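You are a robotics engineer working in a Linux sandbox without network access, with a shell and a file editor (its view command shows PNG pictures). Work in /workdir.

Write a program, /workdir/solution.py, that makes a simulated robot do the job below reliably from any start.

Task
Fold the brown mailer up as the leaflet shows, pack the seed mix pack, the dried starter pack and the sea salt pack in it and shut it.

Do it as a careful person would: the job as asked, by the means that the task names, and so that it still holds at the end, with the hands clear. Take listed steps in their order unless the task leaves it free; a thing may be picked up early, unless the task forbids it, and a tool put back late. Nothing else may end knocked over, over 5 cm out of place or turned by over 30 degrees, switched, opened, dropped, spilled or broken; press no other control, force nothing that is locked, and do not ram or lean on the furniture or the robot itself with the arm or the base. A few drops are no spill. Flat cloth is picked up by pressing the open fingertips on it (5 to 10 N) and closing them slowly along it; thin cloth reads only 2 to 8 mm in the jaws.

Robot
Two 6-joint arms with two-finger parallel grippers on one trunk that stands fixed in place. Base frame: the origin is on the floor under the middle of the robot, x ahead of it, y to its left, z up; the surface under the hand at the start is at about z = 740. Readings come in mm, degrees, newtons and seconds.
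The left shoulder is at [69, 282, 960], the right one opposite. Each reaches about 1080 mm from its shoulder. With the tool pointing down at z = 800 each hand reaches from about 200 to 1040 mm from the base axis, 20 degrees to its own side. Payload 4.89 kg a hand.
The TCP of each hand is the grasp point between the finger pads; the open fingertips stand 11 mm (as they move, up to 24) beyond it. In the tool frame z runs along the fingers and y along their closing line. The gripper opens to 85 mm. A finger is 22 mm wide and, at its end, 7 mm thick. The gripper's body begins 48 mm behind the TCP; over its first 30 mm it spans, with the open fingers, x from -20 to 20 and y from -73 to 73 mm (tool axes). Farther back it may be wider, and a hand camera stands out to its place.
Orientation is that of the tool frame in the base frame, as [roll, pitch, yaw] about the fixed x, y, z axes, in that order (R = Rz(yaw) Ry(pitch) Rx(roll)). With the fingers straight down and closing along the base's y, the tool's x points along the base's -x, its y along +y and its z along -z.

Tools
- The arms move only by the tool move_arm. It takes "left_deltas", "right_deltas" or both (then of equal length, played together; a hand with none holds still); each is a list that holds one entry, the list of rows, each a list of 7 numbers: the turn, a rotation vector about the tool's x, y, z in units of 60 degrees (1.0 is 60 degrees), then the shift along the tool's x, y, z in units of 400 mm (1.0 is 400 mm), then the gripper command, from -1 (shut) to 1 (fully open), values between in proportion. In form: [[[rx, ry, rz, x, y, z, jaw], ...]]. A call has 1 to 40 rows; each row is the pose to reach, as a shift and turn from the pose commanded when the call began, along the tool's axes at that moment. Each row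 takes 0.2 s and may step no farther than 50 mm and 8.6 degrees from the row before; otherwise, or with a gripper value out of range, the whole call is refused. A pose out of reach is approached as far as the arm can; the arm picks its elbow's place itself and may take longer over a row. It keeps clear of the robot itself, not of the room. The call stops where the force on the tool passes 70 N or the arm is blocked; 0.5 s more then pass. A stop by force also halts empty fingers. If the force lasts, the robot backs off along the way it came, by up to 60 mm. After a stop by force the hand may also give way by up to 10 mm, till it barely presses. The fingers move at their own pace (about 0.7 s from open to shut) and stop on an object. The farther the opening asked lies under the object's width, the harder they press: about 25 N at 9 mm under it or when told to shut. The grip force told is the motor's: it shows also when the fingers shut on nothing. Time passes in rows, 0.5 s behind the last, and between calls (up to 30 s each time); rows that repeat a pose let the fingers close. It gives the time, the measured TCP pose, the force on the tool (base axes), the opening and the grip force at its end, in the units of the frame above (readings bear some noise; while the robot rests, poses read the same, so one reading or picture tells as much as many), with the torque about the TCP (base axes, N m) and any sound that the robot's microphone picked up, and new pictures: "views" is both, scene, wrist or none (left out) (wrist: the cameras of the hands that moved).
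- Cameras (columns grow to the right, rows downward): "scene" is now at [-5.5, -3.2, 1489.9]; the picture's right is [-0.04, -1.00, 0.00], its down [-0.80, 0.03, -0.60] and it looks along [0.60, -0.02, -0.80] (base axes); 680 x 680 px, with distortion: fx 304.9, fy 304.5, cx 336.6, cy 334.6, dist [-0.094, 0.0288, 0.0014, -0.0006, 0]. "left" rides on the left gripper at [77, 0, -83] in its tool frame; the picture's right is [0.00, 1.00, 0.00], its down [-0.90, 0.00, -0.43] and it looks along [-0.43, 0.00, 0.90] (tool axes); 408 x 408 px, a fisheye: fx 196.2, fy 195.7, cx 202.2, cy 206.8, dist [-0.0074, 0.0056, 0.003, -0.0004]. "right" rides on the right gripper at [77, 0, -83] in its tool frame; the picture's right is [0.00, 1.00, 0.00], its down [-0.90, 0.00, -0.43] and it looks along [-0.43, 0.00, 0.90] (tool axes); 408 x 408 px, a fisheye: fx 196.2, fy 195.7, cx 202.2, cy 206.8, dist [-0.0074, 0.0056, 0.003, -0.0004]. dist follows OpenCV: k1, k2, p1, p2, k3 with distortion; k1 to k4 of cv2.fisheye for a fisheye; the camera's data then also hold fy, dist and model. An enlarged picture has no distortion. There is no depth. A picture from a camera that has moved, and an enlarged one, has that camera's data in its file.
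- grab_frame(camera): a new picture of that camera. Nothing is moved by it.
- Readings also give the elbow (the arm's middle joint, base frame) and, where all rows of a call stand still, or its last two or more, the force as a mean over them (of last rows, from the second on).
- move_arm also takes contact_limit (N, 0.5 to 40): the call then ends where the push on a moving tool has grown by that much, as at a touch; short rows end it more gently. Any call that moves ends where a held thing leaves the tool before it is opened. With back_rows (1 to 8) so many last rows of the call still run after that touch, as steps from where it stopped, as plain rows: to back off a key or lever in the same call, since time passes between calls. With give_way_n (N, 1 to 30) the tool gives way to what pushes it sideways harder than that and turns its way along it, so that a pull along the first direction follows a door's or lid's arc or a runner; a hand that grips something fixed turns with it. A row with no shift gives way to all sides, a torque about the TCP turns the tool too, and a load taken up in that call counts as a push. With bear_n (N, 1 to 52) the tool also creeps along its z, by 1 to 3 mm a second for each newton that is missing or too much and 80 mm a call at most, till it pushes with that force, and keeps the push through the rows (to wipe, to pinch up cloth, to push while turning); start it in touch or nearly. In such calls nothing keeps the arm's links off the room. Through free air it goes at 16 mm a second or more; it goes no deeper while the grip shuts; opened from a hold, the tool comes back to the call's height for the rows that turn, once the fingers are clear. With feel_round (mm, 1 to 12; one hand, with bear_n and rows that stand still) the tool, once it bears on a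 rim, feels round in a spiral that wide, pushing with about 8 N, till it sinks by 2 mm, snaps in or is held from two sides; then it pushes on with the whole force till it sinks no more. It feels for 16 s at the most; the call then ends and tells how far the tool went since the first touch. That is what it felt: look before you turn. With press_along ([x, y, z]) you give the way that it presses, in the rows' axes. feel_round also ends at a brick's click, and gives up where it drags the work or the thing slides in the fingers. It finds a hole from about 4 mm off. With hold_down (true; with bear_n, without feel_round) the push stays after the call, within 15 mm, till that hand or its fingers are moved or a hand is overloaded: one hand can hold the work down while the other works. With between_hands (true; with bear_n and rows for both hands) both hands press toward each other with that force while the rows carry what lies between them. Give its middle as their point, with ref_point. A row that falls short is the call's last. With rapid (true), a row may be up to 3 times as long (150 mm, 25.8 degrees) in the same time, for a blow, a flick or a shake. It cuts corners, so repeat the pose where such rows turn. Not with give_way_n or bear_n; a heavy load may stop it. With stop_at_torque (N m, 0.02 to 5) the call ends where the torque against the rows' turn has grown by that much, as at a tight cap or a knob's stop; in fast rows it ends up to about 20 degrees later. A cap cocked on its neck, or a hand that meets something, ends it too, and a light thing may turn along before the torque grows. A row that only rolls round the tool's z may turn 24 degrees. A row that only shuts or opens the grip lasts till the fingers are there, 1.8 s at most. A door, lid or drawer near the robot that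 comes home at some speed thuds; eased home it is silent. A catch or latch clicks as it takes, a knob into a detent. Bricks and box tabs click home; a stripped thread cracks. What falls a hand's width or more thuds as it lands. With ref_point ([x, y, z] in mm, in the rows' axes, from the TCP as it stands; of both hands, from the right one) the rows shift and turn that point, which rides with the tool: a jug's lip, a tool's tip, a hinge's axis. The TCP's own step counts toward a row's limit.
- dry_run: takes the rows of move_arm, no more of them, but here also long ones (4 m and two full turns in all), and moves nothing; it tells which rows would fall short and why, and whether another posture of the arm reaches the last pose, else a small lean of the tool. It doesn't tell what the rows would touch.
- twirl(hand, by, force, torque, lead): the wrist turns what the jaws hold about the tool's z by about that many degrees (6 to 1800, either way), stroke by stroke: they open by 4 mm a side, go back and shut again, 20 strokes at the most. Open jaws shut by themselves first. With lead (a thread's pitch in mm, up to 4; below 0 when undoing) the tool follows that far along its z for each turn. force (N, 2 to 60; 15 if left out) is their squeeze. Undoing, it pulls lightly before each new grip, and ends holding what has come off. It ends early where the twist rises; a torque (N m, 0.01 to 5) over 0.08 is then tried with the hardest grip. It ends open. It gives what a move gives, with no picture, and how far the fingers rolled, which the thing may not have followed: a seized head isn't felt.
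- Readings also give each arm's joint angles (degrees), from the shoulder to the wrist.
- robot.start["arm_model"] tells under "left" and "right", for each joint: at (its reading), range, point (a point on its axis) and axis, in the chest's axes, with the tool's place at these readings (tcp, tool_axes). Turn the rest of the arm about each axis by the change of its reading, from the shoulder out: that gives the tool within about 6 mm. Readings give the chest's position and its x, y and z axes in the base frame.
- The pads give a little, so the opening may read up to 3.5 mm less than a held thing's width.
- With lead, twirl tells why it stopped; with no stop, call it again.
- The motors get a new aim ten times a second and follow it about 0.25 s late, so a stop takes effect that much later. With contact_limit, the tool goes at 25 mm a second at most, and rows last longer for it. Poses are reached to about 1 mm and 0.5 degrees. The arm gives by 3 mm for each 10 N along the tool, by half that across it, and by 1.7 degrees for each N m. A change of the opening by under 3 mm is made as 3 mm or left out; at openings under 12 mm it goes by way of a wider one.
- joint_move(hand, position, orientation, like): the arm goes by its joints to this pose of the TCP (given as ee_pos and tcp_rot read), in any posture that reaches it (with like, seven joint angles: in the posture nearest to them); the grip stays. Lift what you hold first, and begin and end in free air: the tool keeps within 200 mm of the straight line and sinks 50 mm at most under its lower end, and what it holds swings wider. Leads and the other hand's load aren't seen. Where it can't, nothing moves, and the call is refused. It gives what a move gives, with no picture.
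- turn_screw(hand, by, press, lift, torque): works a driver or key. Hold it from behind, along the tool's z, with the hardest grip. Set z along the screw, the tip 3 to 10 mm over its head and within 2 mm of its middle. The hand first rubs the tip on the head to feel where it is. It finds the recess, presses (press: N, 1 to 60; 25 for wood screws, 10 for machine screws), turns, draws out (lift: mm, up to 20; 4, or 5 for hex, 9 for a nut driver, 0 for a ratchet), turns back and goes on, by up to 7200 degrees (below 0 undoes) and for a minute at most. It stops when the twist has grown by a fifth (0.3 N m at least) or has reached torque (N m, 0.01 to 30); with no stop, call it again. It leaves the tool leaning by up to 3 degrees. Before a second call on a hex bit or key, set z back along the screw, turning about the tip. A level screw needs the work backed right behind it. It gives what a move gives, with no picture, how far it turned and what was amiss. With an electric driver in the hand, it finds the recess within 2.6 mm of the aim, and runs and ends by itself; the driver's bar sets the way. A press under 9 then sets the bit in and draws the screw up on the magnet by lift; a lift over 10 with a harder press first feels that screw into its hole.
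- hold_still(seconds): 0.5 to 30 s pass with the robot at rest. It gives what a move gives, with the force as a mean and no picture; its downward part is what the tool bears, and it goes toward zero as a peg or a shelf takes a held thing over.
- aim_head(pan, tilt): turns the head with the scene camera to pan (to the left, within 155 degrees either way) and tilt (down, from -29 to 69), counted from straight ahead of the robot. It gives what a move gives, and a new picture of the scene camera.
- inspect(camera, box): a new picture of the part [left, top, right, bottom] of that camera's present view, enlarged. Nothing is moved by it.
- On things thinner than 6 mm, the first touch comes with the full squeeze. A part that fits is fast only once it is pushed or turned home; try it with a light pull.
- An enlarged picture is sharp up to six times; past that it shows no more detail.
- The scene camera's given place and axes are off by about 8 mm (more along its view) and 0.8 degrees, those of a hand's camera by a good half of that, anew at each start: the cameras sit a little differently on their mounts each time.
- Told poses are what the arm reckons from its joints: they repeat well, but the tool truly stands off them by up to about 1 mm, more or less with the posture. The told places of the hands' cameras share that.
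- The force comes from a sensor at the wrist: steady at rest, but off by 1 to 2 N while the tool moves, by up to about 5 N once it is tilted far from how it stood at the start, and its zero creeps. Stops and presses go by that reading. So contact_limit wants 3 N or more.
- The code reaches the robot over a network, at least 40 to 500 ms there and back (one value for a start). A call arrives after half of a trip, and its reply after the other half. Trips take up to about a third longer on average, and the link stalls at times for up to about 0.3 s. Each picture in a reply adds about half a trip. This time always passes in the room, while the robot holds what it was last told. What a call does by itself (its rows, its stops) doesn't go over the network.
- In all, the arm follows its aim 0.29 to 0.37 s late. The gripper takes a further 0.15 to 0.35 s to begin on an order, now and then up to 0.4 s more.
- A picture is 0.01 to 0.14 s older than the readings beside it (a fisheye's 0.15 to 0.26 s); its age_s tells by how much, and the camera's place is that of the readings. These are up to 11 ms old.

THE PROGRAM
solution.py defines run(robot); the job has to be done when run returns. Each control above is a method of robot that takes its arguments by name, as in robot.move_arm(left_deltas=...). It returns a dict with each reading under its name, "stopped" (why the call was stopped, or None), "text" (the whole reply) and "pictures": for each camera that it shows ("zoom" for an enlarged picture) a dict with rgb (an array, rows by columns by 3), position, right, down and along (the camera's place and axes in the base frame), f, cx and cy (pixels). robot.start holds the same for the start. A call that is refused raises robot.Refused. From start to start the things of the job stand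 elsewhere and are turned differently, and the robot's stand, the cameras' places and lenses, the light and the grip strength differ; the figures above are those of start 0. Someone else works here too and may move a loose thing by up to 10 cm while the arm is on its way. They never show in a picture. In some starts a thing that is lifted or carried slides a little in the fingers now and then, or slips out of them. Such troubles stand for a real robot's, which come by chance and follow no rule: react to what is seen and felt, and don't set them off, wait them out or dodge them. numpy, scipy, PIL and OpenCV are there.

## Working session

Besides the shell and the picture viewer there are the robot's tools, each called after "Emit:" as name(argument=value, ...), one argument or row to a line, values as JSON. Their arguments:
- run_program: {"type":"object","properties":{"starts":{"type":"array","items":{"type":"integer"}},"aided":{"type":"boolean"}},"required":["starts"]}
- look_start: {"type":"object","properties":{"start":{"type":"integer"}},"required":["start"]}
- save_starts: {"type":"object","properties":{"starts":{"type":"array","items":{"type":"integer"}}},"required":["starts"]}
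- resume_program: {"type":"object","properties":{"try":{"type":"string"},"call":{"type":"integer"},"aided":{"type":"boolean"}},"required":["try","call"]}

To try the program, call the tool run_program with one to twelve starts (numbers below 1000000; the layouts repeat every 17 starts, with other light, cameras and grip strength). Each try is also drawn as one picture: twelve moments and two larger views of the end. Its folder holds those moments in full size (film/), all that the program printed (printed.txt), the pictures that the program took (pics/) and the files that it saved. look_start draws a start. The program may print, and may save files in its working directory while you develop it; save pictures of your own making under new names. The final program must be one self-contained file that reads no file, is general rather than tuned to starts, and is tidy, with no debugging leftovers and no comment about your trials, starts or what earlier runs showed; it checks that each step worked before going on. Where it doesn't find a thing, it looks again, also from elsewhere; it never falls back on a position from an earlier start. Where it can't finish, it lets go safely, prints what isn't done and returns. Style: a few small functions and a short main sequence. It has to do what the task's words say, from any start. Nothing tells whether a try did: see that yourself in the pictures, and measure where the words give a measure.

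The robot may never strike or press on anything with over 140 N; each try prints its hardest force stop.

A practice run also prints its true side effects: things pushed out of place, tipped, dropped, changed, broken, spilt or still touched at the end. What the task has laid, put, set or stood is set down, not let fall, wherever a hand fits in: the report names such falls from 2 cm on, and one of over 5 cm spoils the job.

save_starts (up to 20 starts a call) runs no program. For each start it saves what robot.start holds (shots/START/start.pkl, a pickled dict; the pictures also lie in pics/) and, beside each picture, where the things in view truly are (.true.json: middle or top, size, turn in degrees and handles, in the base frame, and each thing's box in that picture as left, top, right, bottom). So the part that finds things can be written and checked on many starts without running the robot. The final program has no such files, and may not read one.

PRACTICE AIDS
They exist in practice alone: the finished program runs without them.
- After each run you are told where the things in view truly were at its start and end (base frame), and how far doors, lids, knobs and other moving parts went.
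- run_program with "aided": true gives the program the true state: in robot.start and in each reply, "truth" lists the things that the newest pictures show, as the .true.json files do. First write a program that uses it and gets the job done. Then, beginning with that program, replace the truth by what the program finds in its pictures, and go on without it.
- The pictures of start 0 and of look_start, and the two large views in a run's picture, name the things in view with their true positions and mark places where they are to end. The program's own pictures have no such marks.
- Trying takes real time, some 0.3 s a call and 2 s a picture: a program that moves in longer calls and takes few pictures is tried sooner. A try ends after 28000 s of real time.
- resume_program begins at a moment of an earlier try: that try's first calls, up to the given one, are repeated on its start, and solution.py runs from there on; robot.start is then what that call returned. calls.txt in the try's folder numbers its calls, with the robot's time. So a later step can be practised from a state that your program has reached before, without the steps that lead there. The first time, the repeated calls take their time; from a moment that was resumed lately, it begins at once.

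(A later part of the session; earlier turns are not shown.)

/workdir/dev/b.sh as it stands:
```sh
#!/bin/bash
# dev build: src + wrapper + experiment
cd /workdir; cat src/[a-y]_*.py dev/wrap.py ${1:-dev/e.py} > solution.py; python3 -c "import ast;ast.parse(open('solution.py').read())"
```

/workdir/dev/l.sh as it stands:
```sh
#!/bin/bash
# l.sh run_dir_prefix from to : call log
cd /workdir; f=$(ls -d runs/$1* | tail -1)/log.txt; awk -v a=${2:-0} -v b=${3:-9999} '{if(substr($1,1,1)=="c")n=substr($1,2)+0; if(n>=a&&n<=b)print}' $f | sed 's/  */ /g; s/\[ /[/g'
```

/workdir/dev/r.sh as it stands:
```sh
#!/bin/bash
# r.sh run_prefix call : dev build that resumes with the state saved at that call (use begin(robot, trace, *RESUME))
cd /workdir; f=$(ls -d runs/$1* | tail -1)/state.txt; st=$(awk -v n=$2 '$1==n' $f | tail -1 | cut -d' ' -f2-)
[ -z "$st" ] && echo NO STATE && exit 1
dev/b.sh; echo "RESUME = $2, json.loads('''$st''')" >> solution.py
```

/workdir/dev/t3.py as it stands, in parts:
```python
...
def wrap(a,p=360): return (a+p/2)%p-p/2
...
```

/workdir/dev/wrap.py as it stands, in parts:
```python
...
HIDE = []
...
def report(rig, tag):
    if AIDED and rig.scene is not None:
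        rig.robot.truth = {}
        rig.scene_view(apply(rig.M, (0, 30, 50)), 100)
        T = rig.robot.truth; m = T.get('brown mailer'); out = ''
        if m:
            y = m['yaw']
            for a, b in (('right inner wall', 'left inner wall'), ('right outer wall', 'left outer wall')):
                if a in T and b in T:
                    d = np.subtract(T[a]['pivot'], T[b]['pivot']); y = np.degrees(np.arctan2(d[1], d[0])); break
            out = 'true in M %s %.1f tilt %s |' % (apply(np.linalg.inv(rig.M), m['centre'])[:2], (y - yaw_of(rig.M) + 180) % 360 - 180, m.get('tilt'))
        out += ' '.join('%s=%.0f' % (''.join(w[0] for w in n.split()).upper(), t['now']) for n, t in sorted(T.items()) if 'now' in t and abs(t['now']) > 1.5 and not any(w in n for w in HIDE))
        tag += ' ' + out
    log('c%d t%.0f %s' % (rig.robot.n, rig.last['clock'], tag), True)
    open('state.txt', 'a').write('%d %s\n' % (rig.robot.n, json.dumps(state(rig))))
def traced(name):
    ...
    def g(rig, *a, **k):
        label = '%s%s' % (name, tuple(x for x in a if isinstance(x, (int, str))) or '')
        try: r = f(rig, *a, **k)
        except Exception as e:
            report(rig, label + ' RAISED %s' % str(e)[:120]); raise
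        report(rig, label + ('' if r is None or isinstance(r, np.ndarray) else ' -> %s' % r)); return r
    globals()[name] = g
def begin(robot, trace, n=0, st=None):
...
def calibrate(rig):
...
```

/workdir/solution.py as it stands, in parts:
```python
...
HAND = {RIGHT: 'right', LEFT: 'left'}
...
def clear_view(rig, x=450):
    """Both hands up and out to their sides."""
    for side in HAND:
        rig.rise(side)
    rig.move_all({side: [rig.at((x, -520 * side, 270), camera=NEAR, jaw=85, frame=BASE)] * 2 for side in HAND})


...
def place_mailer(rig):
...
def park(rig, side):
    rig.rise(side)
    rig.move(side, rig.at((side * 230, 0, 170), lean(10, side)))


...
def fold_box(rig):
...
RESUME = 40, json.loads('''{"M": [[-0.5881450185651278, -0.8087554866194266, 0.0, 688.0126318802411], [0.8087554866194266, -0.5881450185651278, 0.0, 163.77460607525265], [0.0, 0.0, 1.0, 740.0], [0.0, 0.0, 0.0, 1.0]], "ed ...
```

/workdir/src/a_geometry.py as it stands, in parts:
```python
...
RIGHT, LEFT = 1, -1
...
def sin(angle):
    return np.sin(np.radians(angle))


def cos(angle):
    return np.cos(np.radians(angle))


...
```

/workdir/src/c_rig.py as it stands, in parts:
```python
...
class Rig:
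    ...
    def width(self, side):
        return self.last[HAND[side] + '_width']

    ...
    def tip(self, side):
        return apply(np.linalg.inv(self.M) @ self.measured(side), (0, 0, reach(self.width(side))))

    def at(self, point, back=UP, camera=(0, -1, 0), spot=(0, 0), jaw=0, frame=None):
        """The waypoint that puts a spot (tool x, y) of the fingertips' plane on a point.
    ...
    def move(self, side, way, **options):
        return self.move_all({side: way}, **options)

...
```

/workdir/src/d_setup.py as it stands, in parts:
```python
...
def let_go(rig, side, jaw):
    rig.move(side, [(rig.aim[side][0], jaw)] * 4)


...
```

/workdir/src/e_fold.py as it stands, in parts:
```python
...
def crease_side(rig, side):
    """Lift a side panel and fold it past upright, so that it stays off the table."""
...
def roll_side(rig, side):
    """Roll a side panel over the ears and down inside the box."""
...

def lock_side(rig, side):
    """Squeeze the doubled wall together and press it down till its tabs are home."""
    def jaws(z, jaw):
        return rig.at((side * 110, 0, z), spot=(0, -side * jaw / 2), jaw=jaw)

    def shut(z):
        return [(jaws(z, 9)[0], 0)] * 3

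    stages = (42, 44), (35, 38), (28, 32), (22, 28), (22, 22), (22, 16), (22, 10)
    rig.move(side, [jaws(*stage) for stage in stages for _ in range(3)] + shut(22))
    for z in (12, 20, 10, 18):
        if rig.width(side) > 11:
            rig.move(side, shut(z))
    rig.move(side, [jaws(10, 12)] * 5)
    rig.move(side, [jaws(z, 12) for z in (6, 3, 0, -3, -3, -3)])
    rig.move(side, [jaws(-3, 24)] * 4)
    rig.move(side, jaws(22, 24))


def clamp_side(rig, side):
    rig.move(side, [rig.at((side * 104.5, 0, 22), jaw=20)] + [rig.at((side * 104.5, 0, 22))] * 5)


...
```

```bash
cd /workdir && sed -i "s/' -> %s' % r))/' -> %s' % (r,)))/" dev/wrap.py && cat >> dev/wrap.py <<'E'
def run(robot):
    import traceback
    try: go(robot)
    except Failed as e: print('FAILED', e)
    except Exception: print(traceback.format_exc()[-600:])
    robot.aim_head(pan=150, tilt=-29)
E
cat > dev/e.py <<'E'
def go(robot):
    rig = begin(robot, 'calibrate make_room tow crease_back_ear crease_front_wall crease_front_ear crease_side stand_walls roll_side lock_side fold_box', *RESUME)
    place_mailer(rig); clear_view(rig); calibrate(rig)
    for side in HAND: park(rig, side)
    fold_box(rig)
E
dev/r.sh 047 40; python3 -m pyflakes solution.py 2>&1 | head
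```

```text
python3.13: No module named pyflakes
```

Emit:
resume_program(
  try="047_start2",
  call=40,
  aided=true,
)

```text
start 2: the program ran to its end; ended at 551 s after 270 calls; force stops 0; side effects: kit box left side is still touched; kit box left inner is still touched; picture: runs/050_start2/film.png
truly, at the start (base frame, mm): brown mailer middle [689.0, 163.0, 741.0], turned 126.0 degrees; seed mix pack middle [760.0, 433.0, 748.0], turned -134.0 degrees; brown mailer inside top [686.0, 161.0, 743.0], turned 126.0 degrees; dried starter pack middle [639.0, 492.0, 748.0], turned 89.0 degrees; sea salt pack middle [631.0, -284.0, 748.0], turned -17.0 degrees; brown mailer left lid wing middle [602.0, -53.0, 741.0], turned to 0.0 degrees (shut 90.0, open 0.0); brown mailer right inner wall middle [558.0, 342.0, 741.0], turned to 0.0 degrees (shut 90.0, open 0.0); brown mailer tuck flap middle [453.0, -9.0, 741.0], turned to -0.0 degrees (shut 90.0, open 0.0); brown mailer lid middle [530.0, 47.0, 741.0], turned to -0.0 degrees (shut 90.0, open 0.0); brown mailer left back ear middle [689.0, -2.0, 741.0], turned to 0.0 degrees (shut 90.0, open 0.0); brown mailer right wall top middle [581.0, 311.0, 741.0], turned to 0.0 degrees (shut 90.0, open 0.0); brown mailer back wall middle [608.0, 105.0, 741.0], turned to -0.0 degrees (shut 90.0, open 0.0); brown mailer right outer wall middle [604.0, 280.0, 741.0], turned to 0.0 degrees (shut 90.0, open 0.0); brown mailer right front ear middle [689.0, 329.0, 741.0], turned to -0.0 degrees (shut 90.0, open 0.0); brown mailer right lid wing middle [456.0, 147.0, 741.0], turned to 0.0 degrees (shut 90.0, open 0.0); brown mailer left outer wall middle [774.0, 47.0, 741.0], turned to 0.0 degrees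 (shut 90.0, open 0.0)
truly, at the end (base frame, mm): brown mailer middle [533.0, 124.0, 898.0], turned -90.0 degrees; seed mix pack middle [760.0, 433.0, 748.0], turned -134.0 degrees; dried starter pack middle [639.0, 492.0, 748.0], turned 89.0 degrees; sea salt pack middle [620.0, -371.0, 748.0], turned 0.0 degrees; brown mailer left inner wall middle [554.0, 230.0, 913.0], turned to 120.1 degrees (shut 90.0, open 0.0); brown mailer left outer wall middle [552.0, 235.0, 909.0], turned to 90.3 degrees (shut 90.0, open 0.0); brown mailer left front ear middle [519.0, 236.0, 932.0], turned to 90.0 degrees (shut 90.0, open 0.0); brown mailer left wall top middle [572.0, 238.0, 940.0], turned to 59.5 degrees (shut 90.0, open 0.0); brown mailer left back ear middle [586.0, 229.0, 890.0], turned to 90.0 degrees (shut 90.0, open 0.0); brown mailer front wall middle [494.0, 135.0, 963.0], turned to 82.4 degrees (shut 90.0, open 0.0); brown mailer left lid wing middle [674.0, 258.0, 943.0], turned to -0.6 degrees (shut 90.0, open 0.0); brown mailer back wall middle [610.0, 123.0, 891.0], turned to 82.4 degrees (shut 90.0, open 0.0); brown mailer lid middle [674.0, 136.0, 964.0], turned to -1.2 degrees (shut 90.0, open 0.0); brown mailer right front ear middle [521.0, 28.0, 969.0], turned to 87.5 degrees (shut 90.0, open 0.0); brown mailer right wall top middle [565.0, -21.0, 972.0], turned to 30.9 degrees (shut 90.0, open 0.0); brown mailer right back ear middle [588.0, 21.0, 926.0], turned to 86.6 degrees (shut 90.0, open 0.0)
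truly, parts that move: brown mailer left lid wing turns from 90 (shut) to 0 (open) degrees: 0 at the start, -0.6 to 0.1 on the way, -0.6 at the end; brown mailer right inner wall turns from 90 (shut) to 0 (open) degrees: 0 at the start, 0 to 122.6 on the way, 71.7 at the end; brown mailer tuck flap turns from 90 (shut) to 0 (open) degrees: -0 at the start, -0 to -0 on the way, 0 at the end; brown mailer lid turns from 90 (shut) to 0 (open) degrees: -0 at the start, -2.3 to -0 on the way, -1.2 at the end; brown mailer left back ear turns from 90 (shut) to 0 (open) degrees: 0 at the start, 0 to 172 on the way, 90 at the end; brown mailer right wall top turns from 90 (shut) to 0 (open) degrees: 0 at the start, -0.3 to 62.7 on the way, 30.9 at the end; brown mailer back wall turns from 90 (shut) to 0 (open) degrees: -0 at the start, -0 to 89.2 on the way, 82.4 at the end; brown mailer right outer wall turns from 90 (shut) to 0 (open) degrees: 0 at the start, 0 to 91.9 on the way, 90 at the end
c48 t73 tow -> ((220, 0), (-220, 0)) true in M [  3.9 -18.3] -2.3 tilt 0 |
c55 t83 tow -> ((135, -98), (-122, 208)) true in M [-14.3  -7.2] -6.7 tilt 0 |
c62 t94 tow -> ((-135, -98), (0, 290)) true in M [-19.3  -2.5] -6.4 tilt 0 |
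c69 t103 tow -> ((-135, -98), (0, 290)) true in M [-21.7  -3.4] -8.4 tilt 0 |
c76 t112 tow -> ((-135, -98), (0, 290)) true in M [-22.1   1.9] -7.7 tilt 0 |
c83 t122 tow -> ((-220, 0), (122, 208)) true in M [-14.7   2.7] -6.5 tilt 0 |
c90 t131 tow -> ((-220, 0), (220, 0)) true in M [-4.  3.] -2.6 tilt 0 |
c97 t139 tow -> ((-220, 0), (220, 0)) true in M [-1.  2.] -0.6 tilt 0 |
c117 t176 calibrate -> True true in M [0.8 0.8] 0.1 tilt 0 |
c164 t255 crease_back_ear(1,) true in M [-0.5  1.7] -0.2 tilt 0 |RBE=89
c187 t300 crease_back_ear(-1,) true in M [1.6 1.1] 0.6 tilt 0 |LBE=90 RBE=89
c208 t337 crease_front_wall true in M [1.2 4.5] 0.7 tilt 0 |FW=71 LBE=90 RBE=89
c214 t354 crease_front_ear(1,) true in M [0.7 1.3] 0.1 tilt 0 |FW=66 LBE=90 RBE=89 RFE=90
c227 t386 crease_front_ear(-1,) true in M [1. 1.] 0.1 tilt 0 |FW=67 LBE=90 LFE=91 RBE=89 RFE=90
c250 t430 crease_side(1,) true in M [-1.3  1.6] -0.1 tilt 0 |FW=67 LBE=90 LFE=91 RBE=89 RFE=90 RIW=21 ROW=42 RWT=2
c267 t461 stand_walls true in M [0.5 0.4] -0.0 tilt 0 |BW=89 FW=81 LBE=93 LFE=92 L=-2 RBE=89 RFE=90 ROW=42
c272 t474 roll_side(1,) true in M [-0.5  0.4] -0.0 tilt 0 |BW=85 LBE=95 LFE=93 RBE=92 RFE=92 RIW=92 ROW=90 RWT=32
c279 t487 lock_side(1,) true in M [0.5 1.4] -0.3 tilt 4 |FW=82 LBE=97 LFE=91 LOW=4 RBE=90 RFE=90 RIW=113 ROW=90 RWT=54
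c291 t514 crease_side(-1,) true in M [-0.5  3.4] -0.1 tilt 0 |BW=83 FW=83 LIW=6 LWT=17 RBE=90 RFE=90 RIW=120 ROW=90 RWT=60
c296 t525 roll_side(-1,) true in M [0.5 3.4] -0.3 tilt 1 |LBE=92 LFE=92 LIW=57 LOW=90 LWT=67 RBE=90 RFE=90 RIW=120 ROW=90 RWT=60
c303 t538 lock_side(-1,) true in M [1.5 3.4] -0.0 tilt 1 |FW=83 LBE=90 LFE=90 LIW=106 LOW=89 LWT=59 RBE=90 RFE=90 RIW=119 ROW=90 RWT=61
c309 t547 fold_box true in M [-121.6  -13. ] -0.3 tilt 34 |BW=82 FW=82 LBE=90 LFE=90 LIW=120 LOW=90 LWT=59 RFE=88 RWT=31
```

```bash
cd /workdir && sed -i '/robot.aim_head(pan=150/d' dev/wrap.py; dev/l.sh 050 268 310 | cut -c1-140; for r in 029 030 031; do echo == $r; cat runs/${r}_*/printed.txt | grep -v '^ *edge' | sed 's/  */ /g; s/\[ /[/g; s/box.*| //' | cut -c1-150 | tail -22; done
```

```text
c268 t463 r n4 goal [25.3 -1.1 159.3] at [26.3 -1. 86.6] w60.8 F[-0.3 -0.2 -0.3] the held thing left the tool; the comma
c269 t464 r n2 goal [25.3 -1.1 159.3] at [25.3 -1.3 160. ] w60.8 F[0.1 -0.3 -0.2] 
c270 t467 r n10 goal [267.6 -0. 67.4] at [268.3 0.2 68.5] w65.0 F[2. -0.1 -0.1] 
c271 t474 r n30 goal [86.6 -0. 45.4] at [86.7 -0. 45.4] w48.3 F[0.3 -0.4 1.3] 
c272 t474 roll_side(1,) true in M [-0.5 0.4] -0.0 tilt 0 |BW=85 LBE=95 LFE=93 RBE=92 RFE=92 RIW=92 ROW=90 RWT=32
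c273 t480 r n25 goal [105.5 -0. 22.2] at [106.1 0.3 23.2] w9.1 F[2. -1. 4.2] 
c274 t482 r n5 goal [104. -0. 10.] at [104.7 0.3 12.4] w12.9 F[1.2 0.3 5. ] 
c275 t483 r n6 goal [104. -0. -3.] at [104.7 -0.1 4.3] w12.9 F[-0.1 0.2 1.8] the held thing left the tool; the comma
c276 t484 r n3 goal [104. -0. -3.] at [104.5 0.1 3.8] w13.3 F[4.8 -4. 17.3] 
c277 t486 r n4 goal [98. -0. -3.] at [98.8 1.2 3.6] w23.9 F[6.2 -1.4 16.7] 
c278 t487 r n1 goal [98. -0. 22.] at [97.9 0.2 21.3] w23.9 F[-0.2 -0.1 -1.5] 
c279 t487 lock_side(1,) true in M [0.5 1.4] -0.3 tilt 4 |FW=82 LBE=97 LFE=91 LOW=4 RBE=90 RFE=90 RIW=113 ROW=90 RWT=54
c280 t489 r n6 goal [104.5 -0. 22. ] at [104.8 -0.1 21.1] w9.1 F[0.1 -0.4 0. ] 
c281 t491 l n3 goal [-103. 2.5 153.8] at [-103. 2.8 159.1] w39.1 F[-0.6 -0.1 -0.8] 
c282 t494 l n12 goal [-270. 0. 110.] at [-269.6 -0.6 109.8] w0.0 F[-0.7 0.5 -0.2] 
c283 t496 l n3 goal [-269.2 0. 6. ] at [-269.4 -0.1 5.8] w0.0 F[-0.5 0.3 -0.4] 
c284 t498 l n5 cont=3 goal [-269.2 0. -4. ] at [-269.3 -0.7 0.1] w0.0 F[-0.2 1. -0.4] the force on the tool changed by as much
c285 t499 l n4 bear=1.5 goal [-265.6 -0. 0.1] at [-266.9 -0.4 -0.1] w0.0 F[-5.5 0.2 2.3] 
c286 t502 l n8 goal [-229.9 -0.4 60.5] at [-229.4 -0.8 60.8] w0.0 F[-3.4 0.7 0.6] 
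c287 t503 l n2 goal [-279.9 -0.4 60.5] at [-279. -0.2 59.6] w0.0 F[-0.7 0.6 -0.1] 
c288 t510 l n35 goal [-80.1 -0. 102.9] at [-80.8 0.1 103.4] w0.0 F[-3.5 -1.7 1.4] 
c289 t514 l n14 goal [-255.1 -0. 144.9] at [-255.1 0.3 144.7] w0.0 F[-0.2 -1.9 -0.2] 
c291 t514 crease_side(-1,) true in M [-0.5 3.4] -0.1 tilt 0 |BW=83 FW=83 LIW=6 LWT=17 RBE=90 RFE=90 RIW=120 ROW=90 RWT=60
c292 t515 l n1 goal [-255.1 0.1 160.1] at [-254.8 0.1 159.8] w0.0 F[-0.8 -1.7 0.2] 
c293 t517 l n4 goal [-267.6 -0. 67.4] at [-266.9 0.2 67.9] w64.2 F[-0.4 -1.2 0.7] 
c294 t524 l n30 goal [-86.6 -0. 45.4] at [-85.7 0.6 47.3] w48.3 F[-1.6 1.2 0.1] the held thing left the tool; the comma
c295 t525 l n1 goal [-86.6 -0. 45.4] at [-86.9 0.6 46. ] w47.9 F[-0.4 0.5 1.2] 
c296 t525 roll_side(-1,) true in M [0.5 3.4] -0.3 tilt 1 |LBE=92 LFE=92 LIW=57 LOW=90 LWT=67 RBE=90 RFE=90 RIW=120 ROW=90 RWT=60
c297 t528 l n25 goal [-105.5 -0. 22.2] at [-97.4 0. 24.9] w28.5 F[1.8 0.5 -1. ] the held thing left the tool; the comma
c298 t532 l n13 goal [-105.5 -0. 22.2] at [-105.3 0.4 22.6] w9.1 F[5.2 0.6 0. ] 
c299 t534 l n5 goal [-104. -0. 10.] at [-104.4 0.6 10.2] w12.5 F[0.9 -0.3 -0.3] 
c300 t536 l n6 goal [-104. 0. -3.] at [-103.9 1.1 3.8] w12.5 F[1.2 -0.1 14.5] 
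c301 t537 l n4 goal [-98. -0. -3.] at [-100.3 0.9 3.9] w24.3 F[-10.2 -2.9 17.4] 
c302 t538 l n1 goal [-98. -0. 22.] at [-98.2 -0.2 21.6] w24.3 F[1.3 0.2 -1.7] 
c303 t538 lock_side(-1,) true in M [1.5 3.4] -0.0 tilt 1 |FW=83 LBE=90 LFE=90 LIW=106 LOW=89 LWT=59 RBE=90 RFE=90 RIW=119 ROW=90 RWT=61
c304 t540 r n4 goal [104.6 -0. 21.9] at [106. -0.2 19.6] w23.9 F[-1.3 -0.4 -0.6] 
c305 t543 r n4 goal [105.2 -0.1 161.3] at [105.4 -0.2 160.2] w22.8 F[-0.2 -0.3 -0.7] 
c306 t544 r n4 goal [230. -0. 170.] at [230.3 -0. 169.7] w0.0 F[0.2 -0.4 -0.6] 
c307 t546 l n4 goal [-98.1 -0.1 159.5] at [-98.5 -0.3 160.1] w24.7 F[-0.2 0.6 -2.3] 
c308 t547 l n4 goal [-230. -0. 170.] at [-230.1 0. 169.8] w9.1 F[-0.3 0.4 -1.1] 
c309 t547 fold_box true in M [-121.6 -13. ] -0.3 tilt 34 |BW=82 FW=82 LBE=90 LFE=90 LIW=120 LOW=90 LWT=59 RFE=88 RWT=31
== 029
12 9.2 12.4
 c1 R [104.7 0.2 12.7] F[-2.2 -1.3 11.1]
 FW=82 LBE=95 LFE=92 LLW=-0 LOW=0 LWT=-0 RBE=90 RFE=90 RIW=120 ROW=90 RWT=60
20 9.2 12.9
 c3 R [104.7 0.9 8.1] F[-1.6 0.1 15.5]
 FW=82 LBE=95 LFE=92 LLW=-0 LOW=0 LWT=-0 RBE=90 RFE=90 RIW=119 ROW=90 RWT=61
30 9.2 12.5
 c5 R [104.5 1. 4.3] F[-0.8 -2.8 28.9]
 FW=83 LBE=94 LFE=92 LLW=-0 LOW=0 LWT=-0 RBE=90 RFE=90 RIW=117 ROW=90 RWT=63
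40 9.2 13.0
 c7 R [104.6 1.1 3.6] F[-0.2 -5.4 39.4]
 FW=83 LBE=93 LFE=92 LLW=-0 LOW=0 LWT=-0 RBE=90 RFE=90 RIW=112 ROW=90 RWT=68
open c9 R [103.9 0.8 3. ] F[-2.5 -5.3 35.9]
 FW=84 LBE=92 LFE=92 LLW=-0 LOW=0 LWT=-0 RBE=90 RFE=90 RIW=100 ROW=90 RWT=79
 !! c11 heard: click, click
up c11 R [106.2 1.2 146.6] F[0.3 0.3 0.1]
 BW=86 LBE=91 LFE=92 LLW=-0 LOW=0 LWT=-0 L=-1 RIW=100 RLW=0 ROW=90 RWT=80
 LBE=91 LFE=92 LIW=-0 LLW=-0 LWT=-0 RBE=90 RFE=90 RIW=100 RLW=0 ROW=90 RWT=80
 sync [491. -55.] -88.0
== 030
210 c21 L [-86.2 -0.2 46.4] F[0.4 -0.1 1.9]
 LBE=91 LFE=92 LIW=36 LLW=-0 LOW=90 LWT=84 RBE=90 RFE=90 RIW=101 ROW=90 RWT=79
shut c23 L [-99.6 0.4 20.9] F[14.1 -4.1 24.6]
 FW=88 LBE=90 LFE=90 LIW=70 LOW=89 LWT=94 RBE=90 RFE=90 RIW=101 ROW=90 RWT=79
pressed c25 L [-102.9 1.6 3.8] F[4.9 -0.1 18.1]
 LBE=90 LFE=90 LIW=99 LOW=89 LWT=74 RBE=90 RFE=90 RIW=101 RLW=0 ROW=90 RWT=79
open c27 L [-103.3 1.2 3.7] F[2.5 -1.4 29. ]
 LBE=90 LFE=90 LIW=100 LOW=89 LWT=74 RBE=90 RFE=90 RIW=101 RLW=0 ROW=90 RWT=79
e: [0.24, 4.81, 0.56]
right_ft_torque: [0.05, 0.0, -0.05]
right_width: 9.6
right_finger_force: 23.7
right_joint angles: [15.6, 23.1, 0.0, 122.4, 145.3, 89.7, 13.5]
right_elbow: [219.0, -367.9, 1350.9]
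left joints allow a turn about the tool's z of: [200.0, -140.0]
chest position: [-0.4, -0.1, 960.1]
chest axes: [[1.0, 0.0, 0.0005], [0.0, 1.0, 0.0], [-0.0005, 0.0, 1.0]]
head pan, tilt: [-1.1, 54.3] ['stopped', 'text', 'clock', 'left_ee_pos', 'left_tcp_rot', 'left_force', 'left_mean force', 'left_ft_torque', 'left_widt
up c29 L [-104.8 -0.5 15. ] F[3.3 0.7 -3.3]
 LBE=90 LFE=90 LIW=100 LOW=89 LWT=73 RBE=90 RFE=90 RIW=101 RLW=0 ROW=90 RWT=79
 BW=86 FW=88 LBE=90 LFE=90 LIW=94 LLW=-0 LOW=89 LWT=77 L=-1 RIW=101 RWT=78
moved
== 031
down 27.4 2.1 c2 L [-95.9 0.5 22.7] F[-0.1 -0.9 2.9]
 BW=86 LBE=90 LFE=90 LIW=62 LOW=89 LWT=98 RBE=90 RFE=90 RIW=101 ROW=90 RWT=79
close 9.2 17.2 c4 L [-105.4 0.2 23.7] F[0.2 -0.6 5.2]
 LBE=90 LFE=90 LIW=109 LLW=-0 LOW=90 LWT=71 RBE=90 RFE=90 RIW=101 ROW=90 RWT=79
loose 12.6 0.0 c6 L [-103.9 -0.3 9.9] F[0.7 -0.3 -0.1]
 LBE=90 LFE=90 LIW=101 LOW=90 LWT=79 RBE=90 RFE=90 RIW=101 RLW=0 ROW=90 RWT=79
 !! c8 heard: click, click
press 12.9 1.1 c8 L [-103.3 -0.4 3.5] F[-0.8 -2.7 16.2]
 LBE=90 LFE=90 LIW=96 LOW=90 LWT=84 RBE=90 RFE=90 RIW=101 RLW=0 ROW=90 RWT=79
open 24.4 0.1 c10 L [-99.2 0.3 3. ] F[-9.4 -3.8 15.9]
 LBE=90 LFE=90 LIW=92 LOW=90 LWT=87 RBE=90 RFE=90 RIW=101 RLW=0 ROW=90 RWT=79
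up 24.1 0.1 c12 L [-98. -0.5 21.6] F[0.4 0.5 -1. ]
 LBE=90 LFE=90 LIW=92 LOW=90 LWT=87 RBE=90 RFE=90 RIW=101 RLW=0 ROW=90 RWT=79
 LBE=90 LIW=92 LLW=-0 LOW=90 LWT=87 RBE=90 RFE=90 RIW=101 RLW=0 ROW=90 RWT=78
 sync [491. -55.] -87.8
```

```bash
cd /workdir; python3 - <<'E'
s=open('src/e_fold.py').read()
a=s.index('def lock_side'); b=s.index('def clamp_side')
s=s[:a]+'''def lock_side(rig, side):
    """Squeeze the doubled wall together and press it down with the palm till its tabs click home."""
    def jaws(z, jaw, tilt=0):
        return rig.at((side * 110, -z * 0 - 60 * sin(tilt), z), (0, sin(tilt), cos(tilt)), spot=(0, -side * jaw / 2), jaw=jaw)

    stages = (42, 44), (35, 38), (28, 32), (22, 28), (22, 22), (22, 16), (22, 10)
    rig.move(side, [jaws(*stage) for stage in stages for _ in range(3)] + [(jaws(22, 9)[0], 0)] * 3)
    report(rig, 'shut %.1f' % rig.width(side))
    rig.move(side, [jaws(22, 12)] * 4 + [jaws(13, 12, TILT)], step=5)
    report(rig, 'loose %.1f' % rig.width(side))
    down = (-rig.aim[side][0][2, :3]).tolist()
    for force in (15, 30, 45):
        rig.move(side, [rig.aim[side]] * 6, bear_n=force, press_along=down)
        report(rig, 'press %s %s' % (rig.tip(side), rig.force(side)))
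    for jaw in (15, 19):
        rig.move(side, [(rig.aim[side][0], jaw)] * 6, bear_n=45, press_along=down)
        report(rig, 'open %s %s' % (rig.tip(side), rig.force(side)))
    rig.move(side, jaws(22, 19), step=8)


'''+s[b:]
open('src/e_fold.py','w').write(s)
E
cat > dev/e.py <<'E'
TILT = 12
def go(robot):
    rig = begin(robot, 'crease_side stand_walls roll_side lock_side', *RESUME)
    HIDE.append('ear')
    lock_side(rig, RIGHT)
    clamp_side(rig, RIGHT)
    crease_side(rig, LEFT)
    roll_side(rig, LEFT)
    lock_side(rig, LEFT)
    let_go(rig, RIGHT, 24)
    for side in HAND:
        park(rig, side)
    report(rig, 'end')
E
dev/r.sh 050 272
```

```text
(no output)
```

Emit:
resume_program(
  try="050_start2",
  call=272,
  aided=true,
)

```text
start 2: the program ran to its end; ended at 568 s after 61 calls; force stops 0; side effects: kit box left side is still touched; kit box left roll is still touched; kit box left inner is still touched; picture: runs/051_start2/film.png
truly, at the start (base frame, mm): brown mailer middle [689.0, 163.0, 741.0], turned 126.0 degrees; seed mix pack middle [760.0, 433.0, 748.0], turned -134.0 degrees; brown mailer inside top [686.0, 161.0, 743.0], turned 126.0 degrees; dried starter pack middle [639.0, 492.0, 748.0], turned 89.0 degrees; sea salt pack middle [631.0, -284.0, 748.0], turned -17.0 degrees; brown mailer left lid wing middle [602.0, -53.0, 741.0], turned to 0.0 degrees (shut 90.0, open 0.0); brown mailer right inner wall middle [558.0, 342.0, 741.0], turned to 0.0 degrees (shut 90.0, open 0.0); brown mailer tuck flap middle [453.0, -9.0, 741.0], turned to -0.0 degrees (shut 90.0, open 0.0); brown mailer lid middle [530.0, 47.0, 741.0], turned to -0.0 degrees (shut 90.0, open 0.0); brown mailer left back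 ear middle [689.0, -2.0, 741.0], turned to 0.0 degrees (shut 90.0, open 0.0); brown mailer right wall top middle [581.0, 311.0, 741.0], turned to 0.0 degrees (shut 90.0, open 0.0); brown mailer back wall middle [608.0, 105.0, 741.0], turned to -0.0 degrees (shut 90.0, open 0.0); brown mailer right outer wall middle [604.0, 280.0, 741.0], turned to 0.0 degrees (shut 90.0, open 0.0); brown mailer right front ear middle [689.0, 329.0, 741.0], turned to -0.0 degrees (shut 90.0, open 0.0); brown mailer right lid wing middle [456.0, 147.0, 741.0], turned to 0.0 degrees (shut 90.0, open 0.0); brown mailer left outer wall middle [774.0, 47.0, 741.0], turned to 0.0 degrees (shut 90.0, open 0.0)
truly, at the end (base frame, mm): brown mailer middle [542.0, 128.0, 925.0], turned -89.0 degrees; seed mix pack middle [760.0, 433.0, 748.0], turned -134.0 degrees; brown mailer inside top [546.0, 129.0, 927.0], turned -89.0 degrees; dried starter pack middle [639.0, 492.0, 748.0], turned 89.0 degrees; sea salt pack middle [620.0, -371.0, 748.0], turned 0.0 degrees; brown mailer left outer wall middle [538.0, 241.0, 940.0], turned to 90.2 degrees (shut 90.0, open 0.0); brown mailer left inner wall middle [538.0, 236.0, 944.0], turned to 115.9 degrees (shut 90.0, open 0.0); brown mailer left back ear middle [578.0, 239.0, 944.0], turned to 89.8 degrees (shut 90.0, open 0.0); brown mailer left wall top middle [536.0, 245.0, 977.0], turned to 63.9 degrees (shut 90.0, open 0.0); brown mailer back wall middle [608.0, 136.0, 963.0], turned to 82.9 degrees (shut 90.0, open 0.0); brown mailer front wall middle [472.0, 133.0, 956.0], turned to 82.9 degrees (shut 90.0, open 0.0); brown mailer left lid wing middle [614.0, 276.0, 1037.0], turned to -0.6 degrees (shut 90.0, open 0.0); brown mailer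 lid middle [616.0, 155.0, 1059.0], turned to -0.9 degrees (shut 90.0, open 0.0); brown mailer right back ear middle [581.0, 32.0, 983.0], turned to 87.2 degrees (shut 90.0, open 0.0); brown mailer right front ear middle [502.0, 30.0, 979.0], turned to 87.4 degrees (shut 90.0, open 0.0); brown mailer right inner wall middle [540.0, 23.0, 1021.0], turned to 70.8 degrees (shut 90.0, open 0.0)
truly, parts that move: brown mailer left lid wing turns from 90 (shut) to 0 (open) degrees: 0 at the start, -0.6 to 0.1 on the way, -0.6 at the end; brown mailer right inner wall turns from 90 (shut) to 0 (open) degrees: 0 at the start, 0 to 123.2 on the way, 70.8 at the end; brown mailer tuck flap turns from 90 (shut) to 0 (open) degrees: -0 at the start, -0 to -0 on the way, 0 at the end; brown mailer lid turns from 90 (shut) to 0 (open) degrees: -0 at the start, -2.3 to -0 on the way, -0.9 at the end; brown mailer left back ear turns from 90 (shut) to 0 (open) degrees: 0 at the start, 0 to 172 on the way, 89.8 at the end; brown mailer right wall top turns from 90 (shut) to 0 (open) degrees: 0 at the start, -0.3 to 69.6 on the way, 36.9 at the end; brown mailer back wall turns from 90 (shut) to 0 (open) degrees: -0 at the start, -0 to 89.2 on the way, 82.9 at the end; brown mailer right outer wall turns from 90 (shut) to 0 (open) degrees: 0 at the start, 0 to 91.9 on the way, 50.6 at the end
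c275 t480 shut 9.1 true in M [2.5 0.4] -0.3 tilt 0 |RIW=123 ROW=90 RWT=56
c277 t482 loose 13.3 true in M [ 1.5 -3.6] -2.2 tilt 0 |BW=84 RIW=121 ROW=90 RWT=55
c280 t485 press [104.  -11.3   7.9] [ 0.6 -2.2 12.3] true in M [ 0.5 -3.6] -2.2 tilt 0 |BW=84 RIW=120 ROW=90 RWT=56
c283 t488 press [103.7 -10.2   6.1] [ 2.9 -6.5 28.7] true in M [ 0.5 -2.6] -2.2 tilt 0 |BW=83 RIW=113 ROW=90 RWT=65
c285 t490 press [103.8  -9.1   5. ] [ 4.5 -9.3 44.5] true in M [ 0.5 -2.6] -2.2 tilt 0 |BW=83 RIW=108 ROW=90 RWT=69
c287 t492 open [102.4  -8.2   5. ] [ 2.6 -8.1 45.5] true in M [ 0.5 -2.6] -2.4 tilt 0 |BW=83 RIW=108 ROW=90 RWT=70
c289 t494 open [102.3  -8.4   5.3] [ 3.4 -8.2 43.6] true in M [ 0.5 -2.6] -2.4 tilt 0 |BW=83 RIW=108 ROW=90 RWT=70
c291 t496 lock_side(1,) true in M [-0.5 -4.6] -3.2 tilt 0 |BW=83 RIW=108 ROW=90 RWT=66
c303 t524 crease_side(-1,) true in M [-0.5 -5.6] -0.1 tilt 1 |BW=83 FW=83 LIW=7 LWT=18 RIW=115 ROW=90 RWT=65
c308 t535 roll_side(-1,) true in M [ 1.5 -6.6] -0.0 tilt 3 |LIW=57 LOW=90 LWT=71 RIW=116 ROW=90 RWT=64
c313 t544 shut 9.1 true in M [ 0.5 -5.6] -0.3 tilt 2 |LIW=116 LOW=90 LWT=64 RIW=115 ROW=90 RWT=65
c315 t546 loose 12.2 true in M [ 1.5 -6.6] 0.3 tilt 3 |BW=83 LIW=113 LOW=90 LWT=65 RIW=115 ROW=90 RWT=65
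c317 t548 press [-103.9  -11.3    7.2] [-2.1  0.  14.3] true in M [ 1.5 -6.6] -0.0 tilt 3 |BW=83 LIW=112 LOW=90 LWT=67 RIW=115 ROW=90 RWT=64
c319 t551 press [-103.9   -9.8    6.3] [-1.8 -3.7 30.6] true in M [ 1.5 -6.6] -0.0 tilt 3 |BW=83 LIW=110 LOW=90 LWT=69 RIW=116 ROW=90 RWT=64
c321 t553 press [-103.6   -8.2    5.6] [-3.9 -7.  44.1] true in M [ 1.5 -6.6] -0.3 tilt 3 |BW=83 LIW=110 LOW=90 LWT=69 RIW=116 ROW=90 RWT=64
c323 t555 open [-103.7   -7.5    5.5] [-3.5 -5.3 46.6] true in M [ 1.5 -5.6] -0.6 tilt 3 |BW=83 LIW=110 LOW=90 LWT=69 RIW=116 ROW=90 RWT=64
c325 t557 open [-103.2   -7.4    5.7] [-2.8 -5.  43.3] true in M [ 1.5 -5.6] -0.6 tilt 3 |BW=83 LIW=109 LOW=90 LWT=70 RIW=116 ROW=90 RWT=64
c327 t559 lock_side(-1,) true in M [ 2.5 -7.6] 0.5 tilt 3 |BW=83 LIW=110 LOW=90 LWT=69 RIW=116 ROW=90 RWT=64
c333 t567 end true in M [-125.5   -3.9] 0.7 tilt 11 |BW=83 FW=83 LIW=116 LOW=90 LWT=64
```

```bash
cd /workdir && python3 - <<'E'
s=open('dev/wrap.py').read()
s=s.replace("        tag += ' ' + out\n","""        for w in ('right', 'left'):
            a = [T.get(w + k, {}).get('now') for k in (' outer wall', ' wall top', ' inner wall')]
            if None not in a and sum(a) > 240:
                a = np.cumsum(a); out += ' tab%s(%.1f,%.1f)' % (w[0], 108 + np.dot((71, 7, 72), cos(a)), 1.35 + np.dot((71, 7, 72), sin(a)))
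        tag += ' ' + out
""")
open('dev/wrap.py','w').write(s)
s=open('src/e_fold.py').read()
a=s.index('def lock_side'); b=s.index('def clamp_side')
s=s[:a]+'''def lock_side(rig, side):
    """Squeeze the doubled wall together and press it down with the palm till its tabs click home."""
    def jaws(z, jaw):
        return rig.at((side * 110, -8, z), (0, sin(TILT), cos(TILT)), spot=(0, -side * jaw / 2), jaw=jaw)

    stages = (42, 44), (35, 38), (28, 32), (22, 28), (22, 22), (22, 16), (22, 10)
    rig.move(side, [jaws(*stage) for stage in stages for _ in range(3)] + [(jaws(22, 9)[0], 0)] * 3)
    report(rig, 'shut %.1f' % rig.width(side))
    rig.move(side, [jaws(22, 12)] * 4 + [jaws(11, 12)], step=5)
    report(rig, 'loose %.1f' % rig.width(side))
    down = (-rig.aim[side][0][2, :3]).tolist()
    for force, jaw in ((25, 12), (40, 12), (40, 0), (40, 12), (25, 15), (40, 0), (45, 12)):
        rig.move(side, [(rig.aim[side][0], jaw)] * 6, bear_n=force, press_along=down)
        report(rig, 'press %s %s %.1f' % (rig.tip(side), rig.force(side), rig.width(side)))
    rig.move(side, jaws(22, 15), step=8)


'''+s[b:]
open('src/e_fold.py','w').write(s)
E
cat > dev/e.py <<'E'
TILT = 10
def go(robot):
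    rig = begin(robot, 'crease_side stand_walls roll_side lock_side', *RESUME)
    HIDE.append('ear')
    lock_side(rig, RIGHT)
    clamp_side(rig, RIGHT)
    crease_side(rig, LEFT)
    roll_side(rig, LEFT)
    lock_side(rig, LEFT)
E
dev/r.sh 050 272
```

```text
(no output)
```

Emit:
resume_program(
  try="050_start2",
  call=272,
  aided=true,
)

```text
start 2: the program ran to its end; ended at 498 s after 20 calls; force stops 1, the hardest at 70 N; side effects: kit box is still touched; kit box left front ear is still touched; kit box right side is still touched; kit box right roll is still touched; kit box right inner is still touched; picture: runs/052_start2/film.png
truly, at the start (base frame, mm): brown mailer middle [689.0, 163.0, 741.0], turned 126.0 degrees; seed mix pack middle [760.0, 433.0, 748.0], turned -134.0 degrees; brown mailer inside top [686.0, 161.0, 743.0], turned 126.0 degrees; dried starter pack middle [639.0, 492.0, 748.0], turned 89.0 degrees; sea salt pack middle [631.0, -284.0, 748.0], turned -17.0 degrees; brown mailer left lid wing middle [602.0, -53.0, 741.0], turned to 0.0 degrees (shut 90.0, open 0.0); brown mailer right inner wall middle [558.0, 342.0, 741.0], turned to 0.0 degrees (shut 90.0, open 0.0); brown mailer tuck flap middle [453.0, -9.0, 741.0], turned to -0.0 degrees (shut 90.0, open 0.0); brown mailer lid middle [530.0, 47.0, 741.0], turned to -0.0 degrees (shut 90.0, open 0.0); brown mailer left back ear middle [689.0, -2.0, 741.0], turned to 0.0 degrees (shut 90.0, open 0.0); brown mailer right wall top middle [581.0, 311.0, 741.0], turned to 0.0 degrees (shut 90.0, open 0.0); brown mailer back wall middle [608.0, 105.0, 741.0], turned to -0.0 degrees (shut 90.0, open 0.0); brown mailer right outer wall middle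 [604.0, 280.0, 741.0], turned to 0.0 degrees (shut 90.0, open 0.0); brown mailer right front ear middle [689.0, 329.0, 741.0], turned to -0.0 degrees (shut 90.0, open 0.0); brown mailer right lid wing middle [456.0, 147.0, 741.0], turned to 0.0 degrees (shut 90.0, open 0.0); brown mailer left outer wall middle [774.0, 47.0, 741.0], turned to 0.0 degrees (shut 90.0, open 0.0)
truly, at the end (base frame, mm): brown mailer middle [550.0, 4.0, 741.0], turned -90.0 degrees; seed mix pack middle [760.0, 433.0, 748.0], turned -134.0 degrees; brown mailer inside top [554.0, 4.0, 743.0], turned -90.0 degrees; dried starter pack middle [639.0, 492.0, 748.0], turned 89.0 degrees; sea salt pack middle [620.0, -371.0, 748.0], turned 0.0 degrees; brown mailer right outer wall middle [549.0, -105.0, 777.0], turned to 89.6 degrees (shut 90.0, open 0.0); brown mailer right inner wall middle [549.0, -98.0, 778.0], turned to 94.5 degrees (shut 90.0, open 0.0); brown mailer right front ear middle [513.0, -101.0, 777.0], turned to 89.6 degrees (shut 90.0, open 0.0); brown mailer right wall top middle [549.0, -101.0, 813.0], turned to 84.9 degrees (shut 90.0, open 0.0); brown mailer left front ear middle [514.0, 108.0, 777.0], turned to 91.4 degrees (shut 90.0, open 0.0); brown mailer left back ear middle [588.0, 109.0, 778.0], turned to 89.2 degrees (shut 90.0, open 0.0); brown mailer left lid wing middle [625.0, 127.0, 875.0], turned to -0.6 degrees (shut 90.0, open 0.0); brown mailer left outer wall middle [550.0, 148.0, 742.0], turned to 0.0 degrees (shut 90.0, open 0.0); brown mailer left wall top middle [551.0, 187.0, 742.0], turned to -0.0 degrees (shut 90.0, open 0.0); brown mailer front wall middle [485.0, 4.0, 777.0], turned to 88.1 degrees (shut 90.0, open 0.0); brown mailer back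 wall middle [616.0, 4.0, 777.0], turned to 86.0 degrees (shut 90.0, open 0.0)
truly, parts that move: brown mailer left lid wing turns from 90 (shut) to 0 (open) degrees: 0 at the start, -0.6 to 0 on the way, -0.6 at the end; brown mailer right inner wall turns from 90 (shut) to 0 (open) degrees: 0 at the start, 0 to 123 on the way, 94.5 at the end; brown mailer tuck flap turns from 90 (shut) to 0 (open) degrees: -0 at the start, -0 to -0 on the way, -0 at the end; brown mailer lid turns from 90 (shut) to 0 (open) degrees: -0 at the start, -0 to -0 on the way, -0 at the end; brown mailer left back ear turns from 90 (shut) to 0 (open) degrees: 0 at the start, 0 to 94.6 on the way, 89.2 at the end; brown mailer right wall top turns from 90 (shut) to 0 (open) degrees: 0 at the start, 0 to 85.7 on the way, 84.9 at the end; brown mailer back wall turns from 90 (shut) to 0 (open) degrees: -0 at the start, -0 to 86 on the way, 86 at the end; brown mailer right outer wall turns from 90 (shut) to 0 (open) degrees: 0 at the start, 0 to 90.4 on the way, 89.6 at the end
c275 t480 shut 9.1 true in M [ 2.5 -0.6] -0.6 tilt 0 |FW=81 RIW=123 ROW=90 RWT=56 tabr(101.5,4.2)
c277 t482 loose 13.3 true in M [2.5 0.4] -0.6 tilt 0 |BW=85 FW=82 RIW=121 ROW=90 RWT=54 tabr(96.9,4.6)
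c280 t485 press [105.2  -6.9   6.9] [ 4.  -0.7  8.7] 12.9 true in M [1.5 0.4] -0.8 tilt 0 |BW=84 FW=82 RIW=119 ROW=90 RWT=57 tabr(97.5,4.3)
c282 t487 press [104.8  -5.8   5.1] [ 6.3 -6.7 38.4] 13.3 true in M [1.5 0.4] -0.8 tilt 0 |BW=83 FW=83 RIW=109 ROW=90 RWT=68 tabr(97.0,3.1)
c284 t490 press [104.2  -3.1   3.9] [ 4.1 -7.6 37.3] 9.1 true in M [-1.5  2.4] -0.8 tilt 0 |BW=83 FW=84 RIW=108 ROW=90 RWT=72 tabr(101.6,2.5)
   !! c285 heard: click, click
c286 t492 press [102.9  -4.    3.1] [ 1.5 -4.  38.4] 12.9 true in M [-1.5  2.4] -0.8 tilt 0 |BW=84 FW=84 RIW=98 ROW=90 RWT=82 tabr(101.4,1.3)
c288 t494 press [103.2  -5.1   3.4] [ 0.4 -2.2 25.4] 16.0 true in M [-1.5  2.4] -0.8 tilt 0 |BW=85 FW=87 RIW=96 ROW=90 RWT=85 tabr(101.5,1.0)
c290 t497 press [103.4  -4.5   3.4] [ 4.2 -2.4 40.5] 9.5 true in M [-1.5  2.4] -0.8 tilt 0 |BW=86 FW=88 RIW=95 ROW=90 RWT=86 tabr(101.5,0.9)
c292 t498 lock_side(1,) RAISED a move fell short: stopped in row 1 (right hand): the force on the tool passed its limit at 70 N (the readings are from  true in M [-1.5  3.4] -0.6 tilt 0 |BW=86 FW=88 RIW=94 ROW=90 RWT=85 tabr(100.3,1.0)
FAILED a move fell short: stopped in row 1 (right hand): the force on the tool passed its limit at 70 N (the readings are from after the stop); the commanded pose is now the measured one
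```

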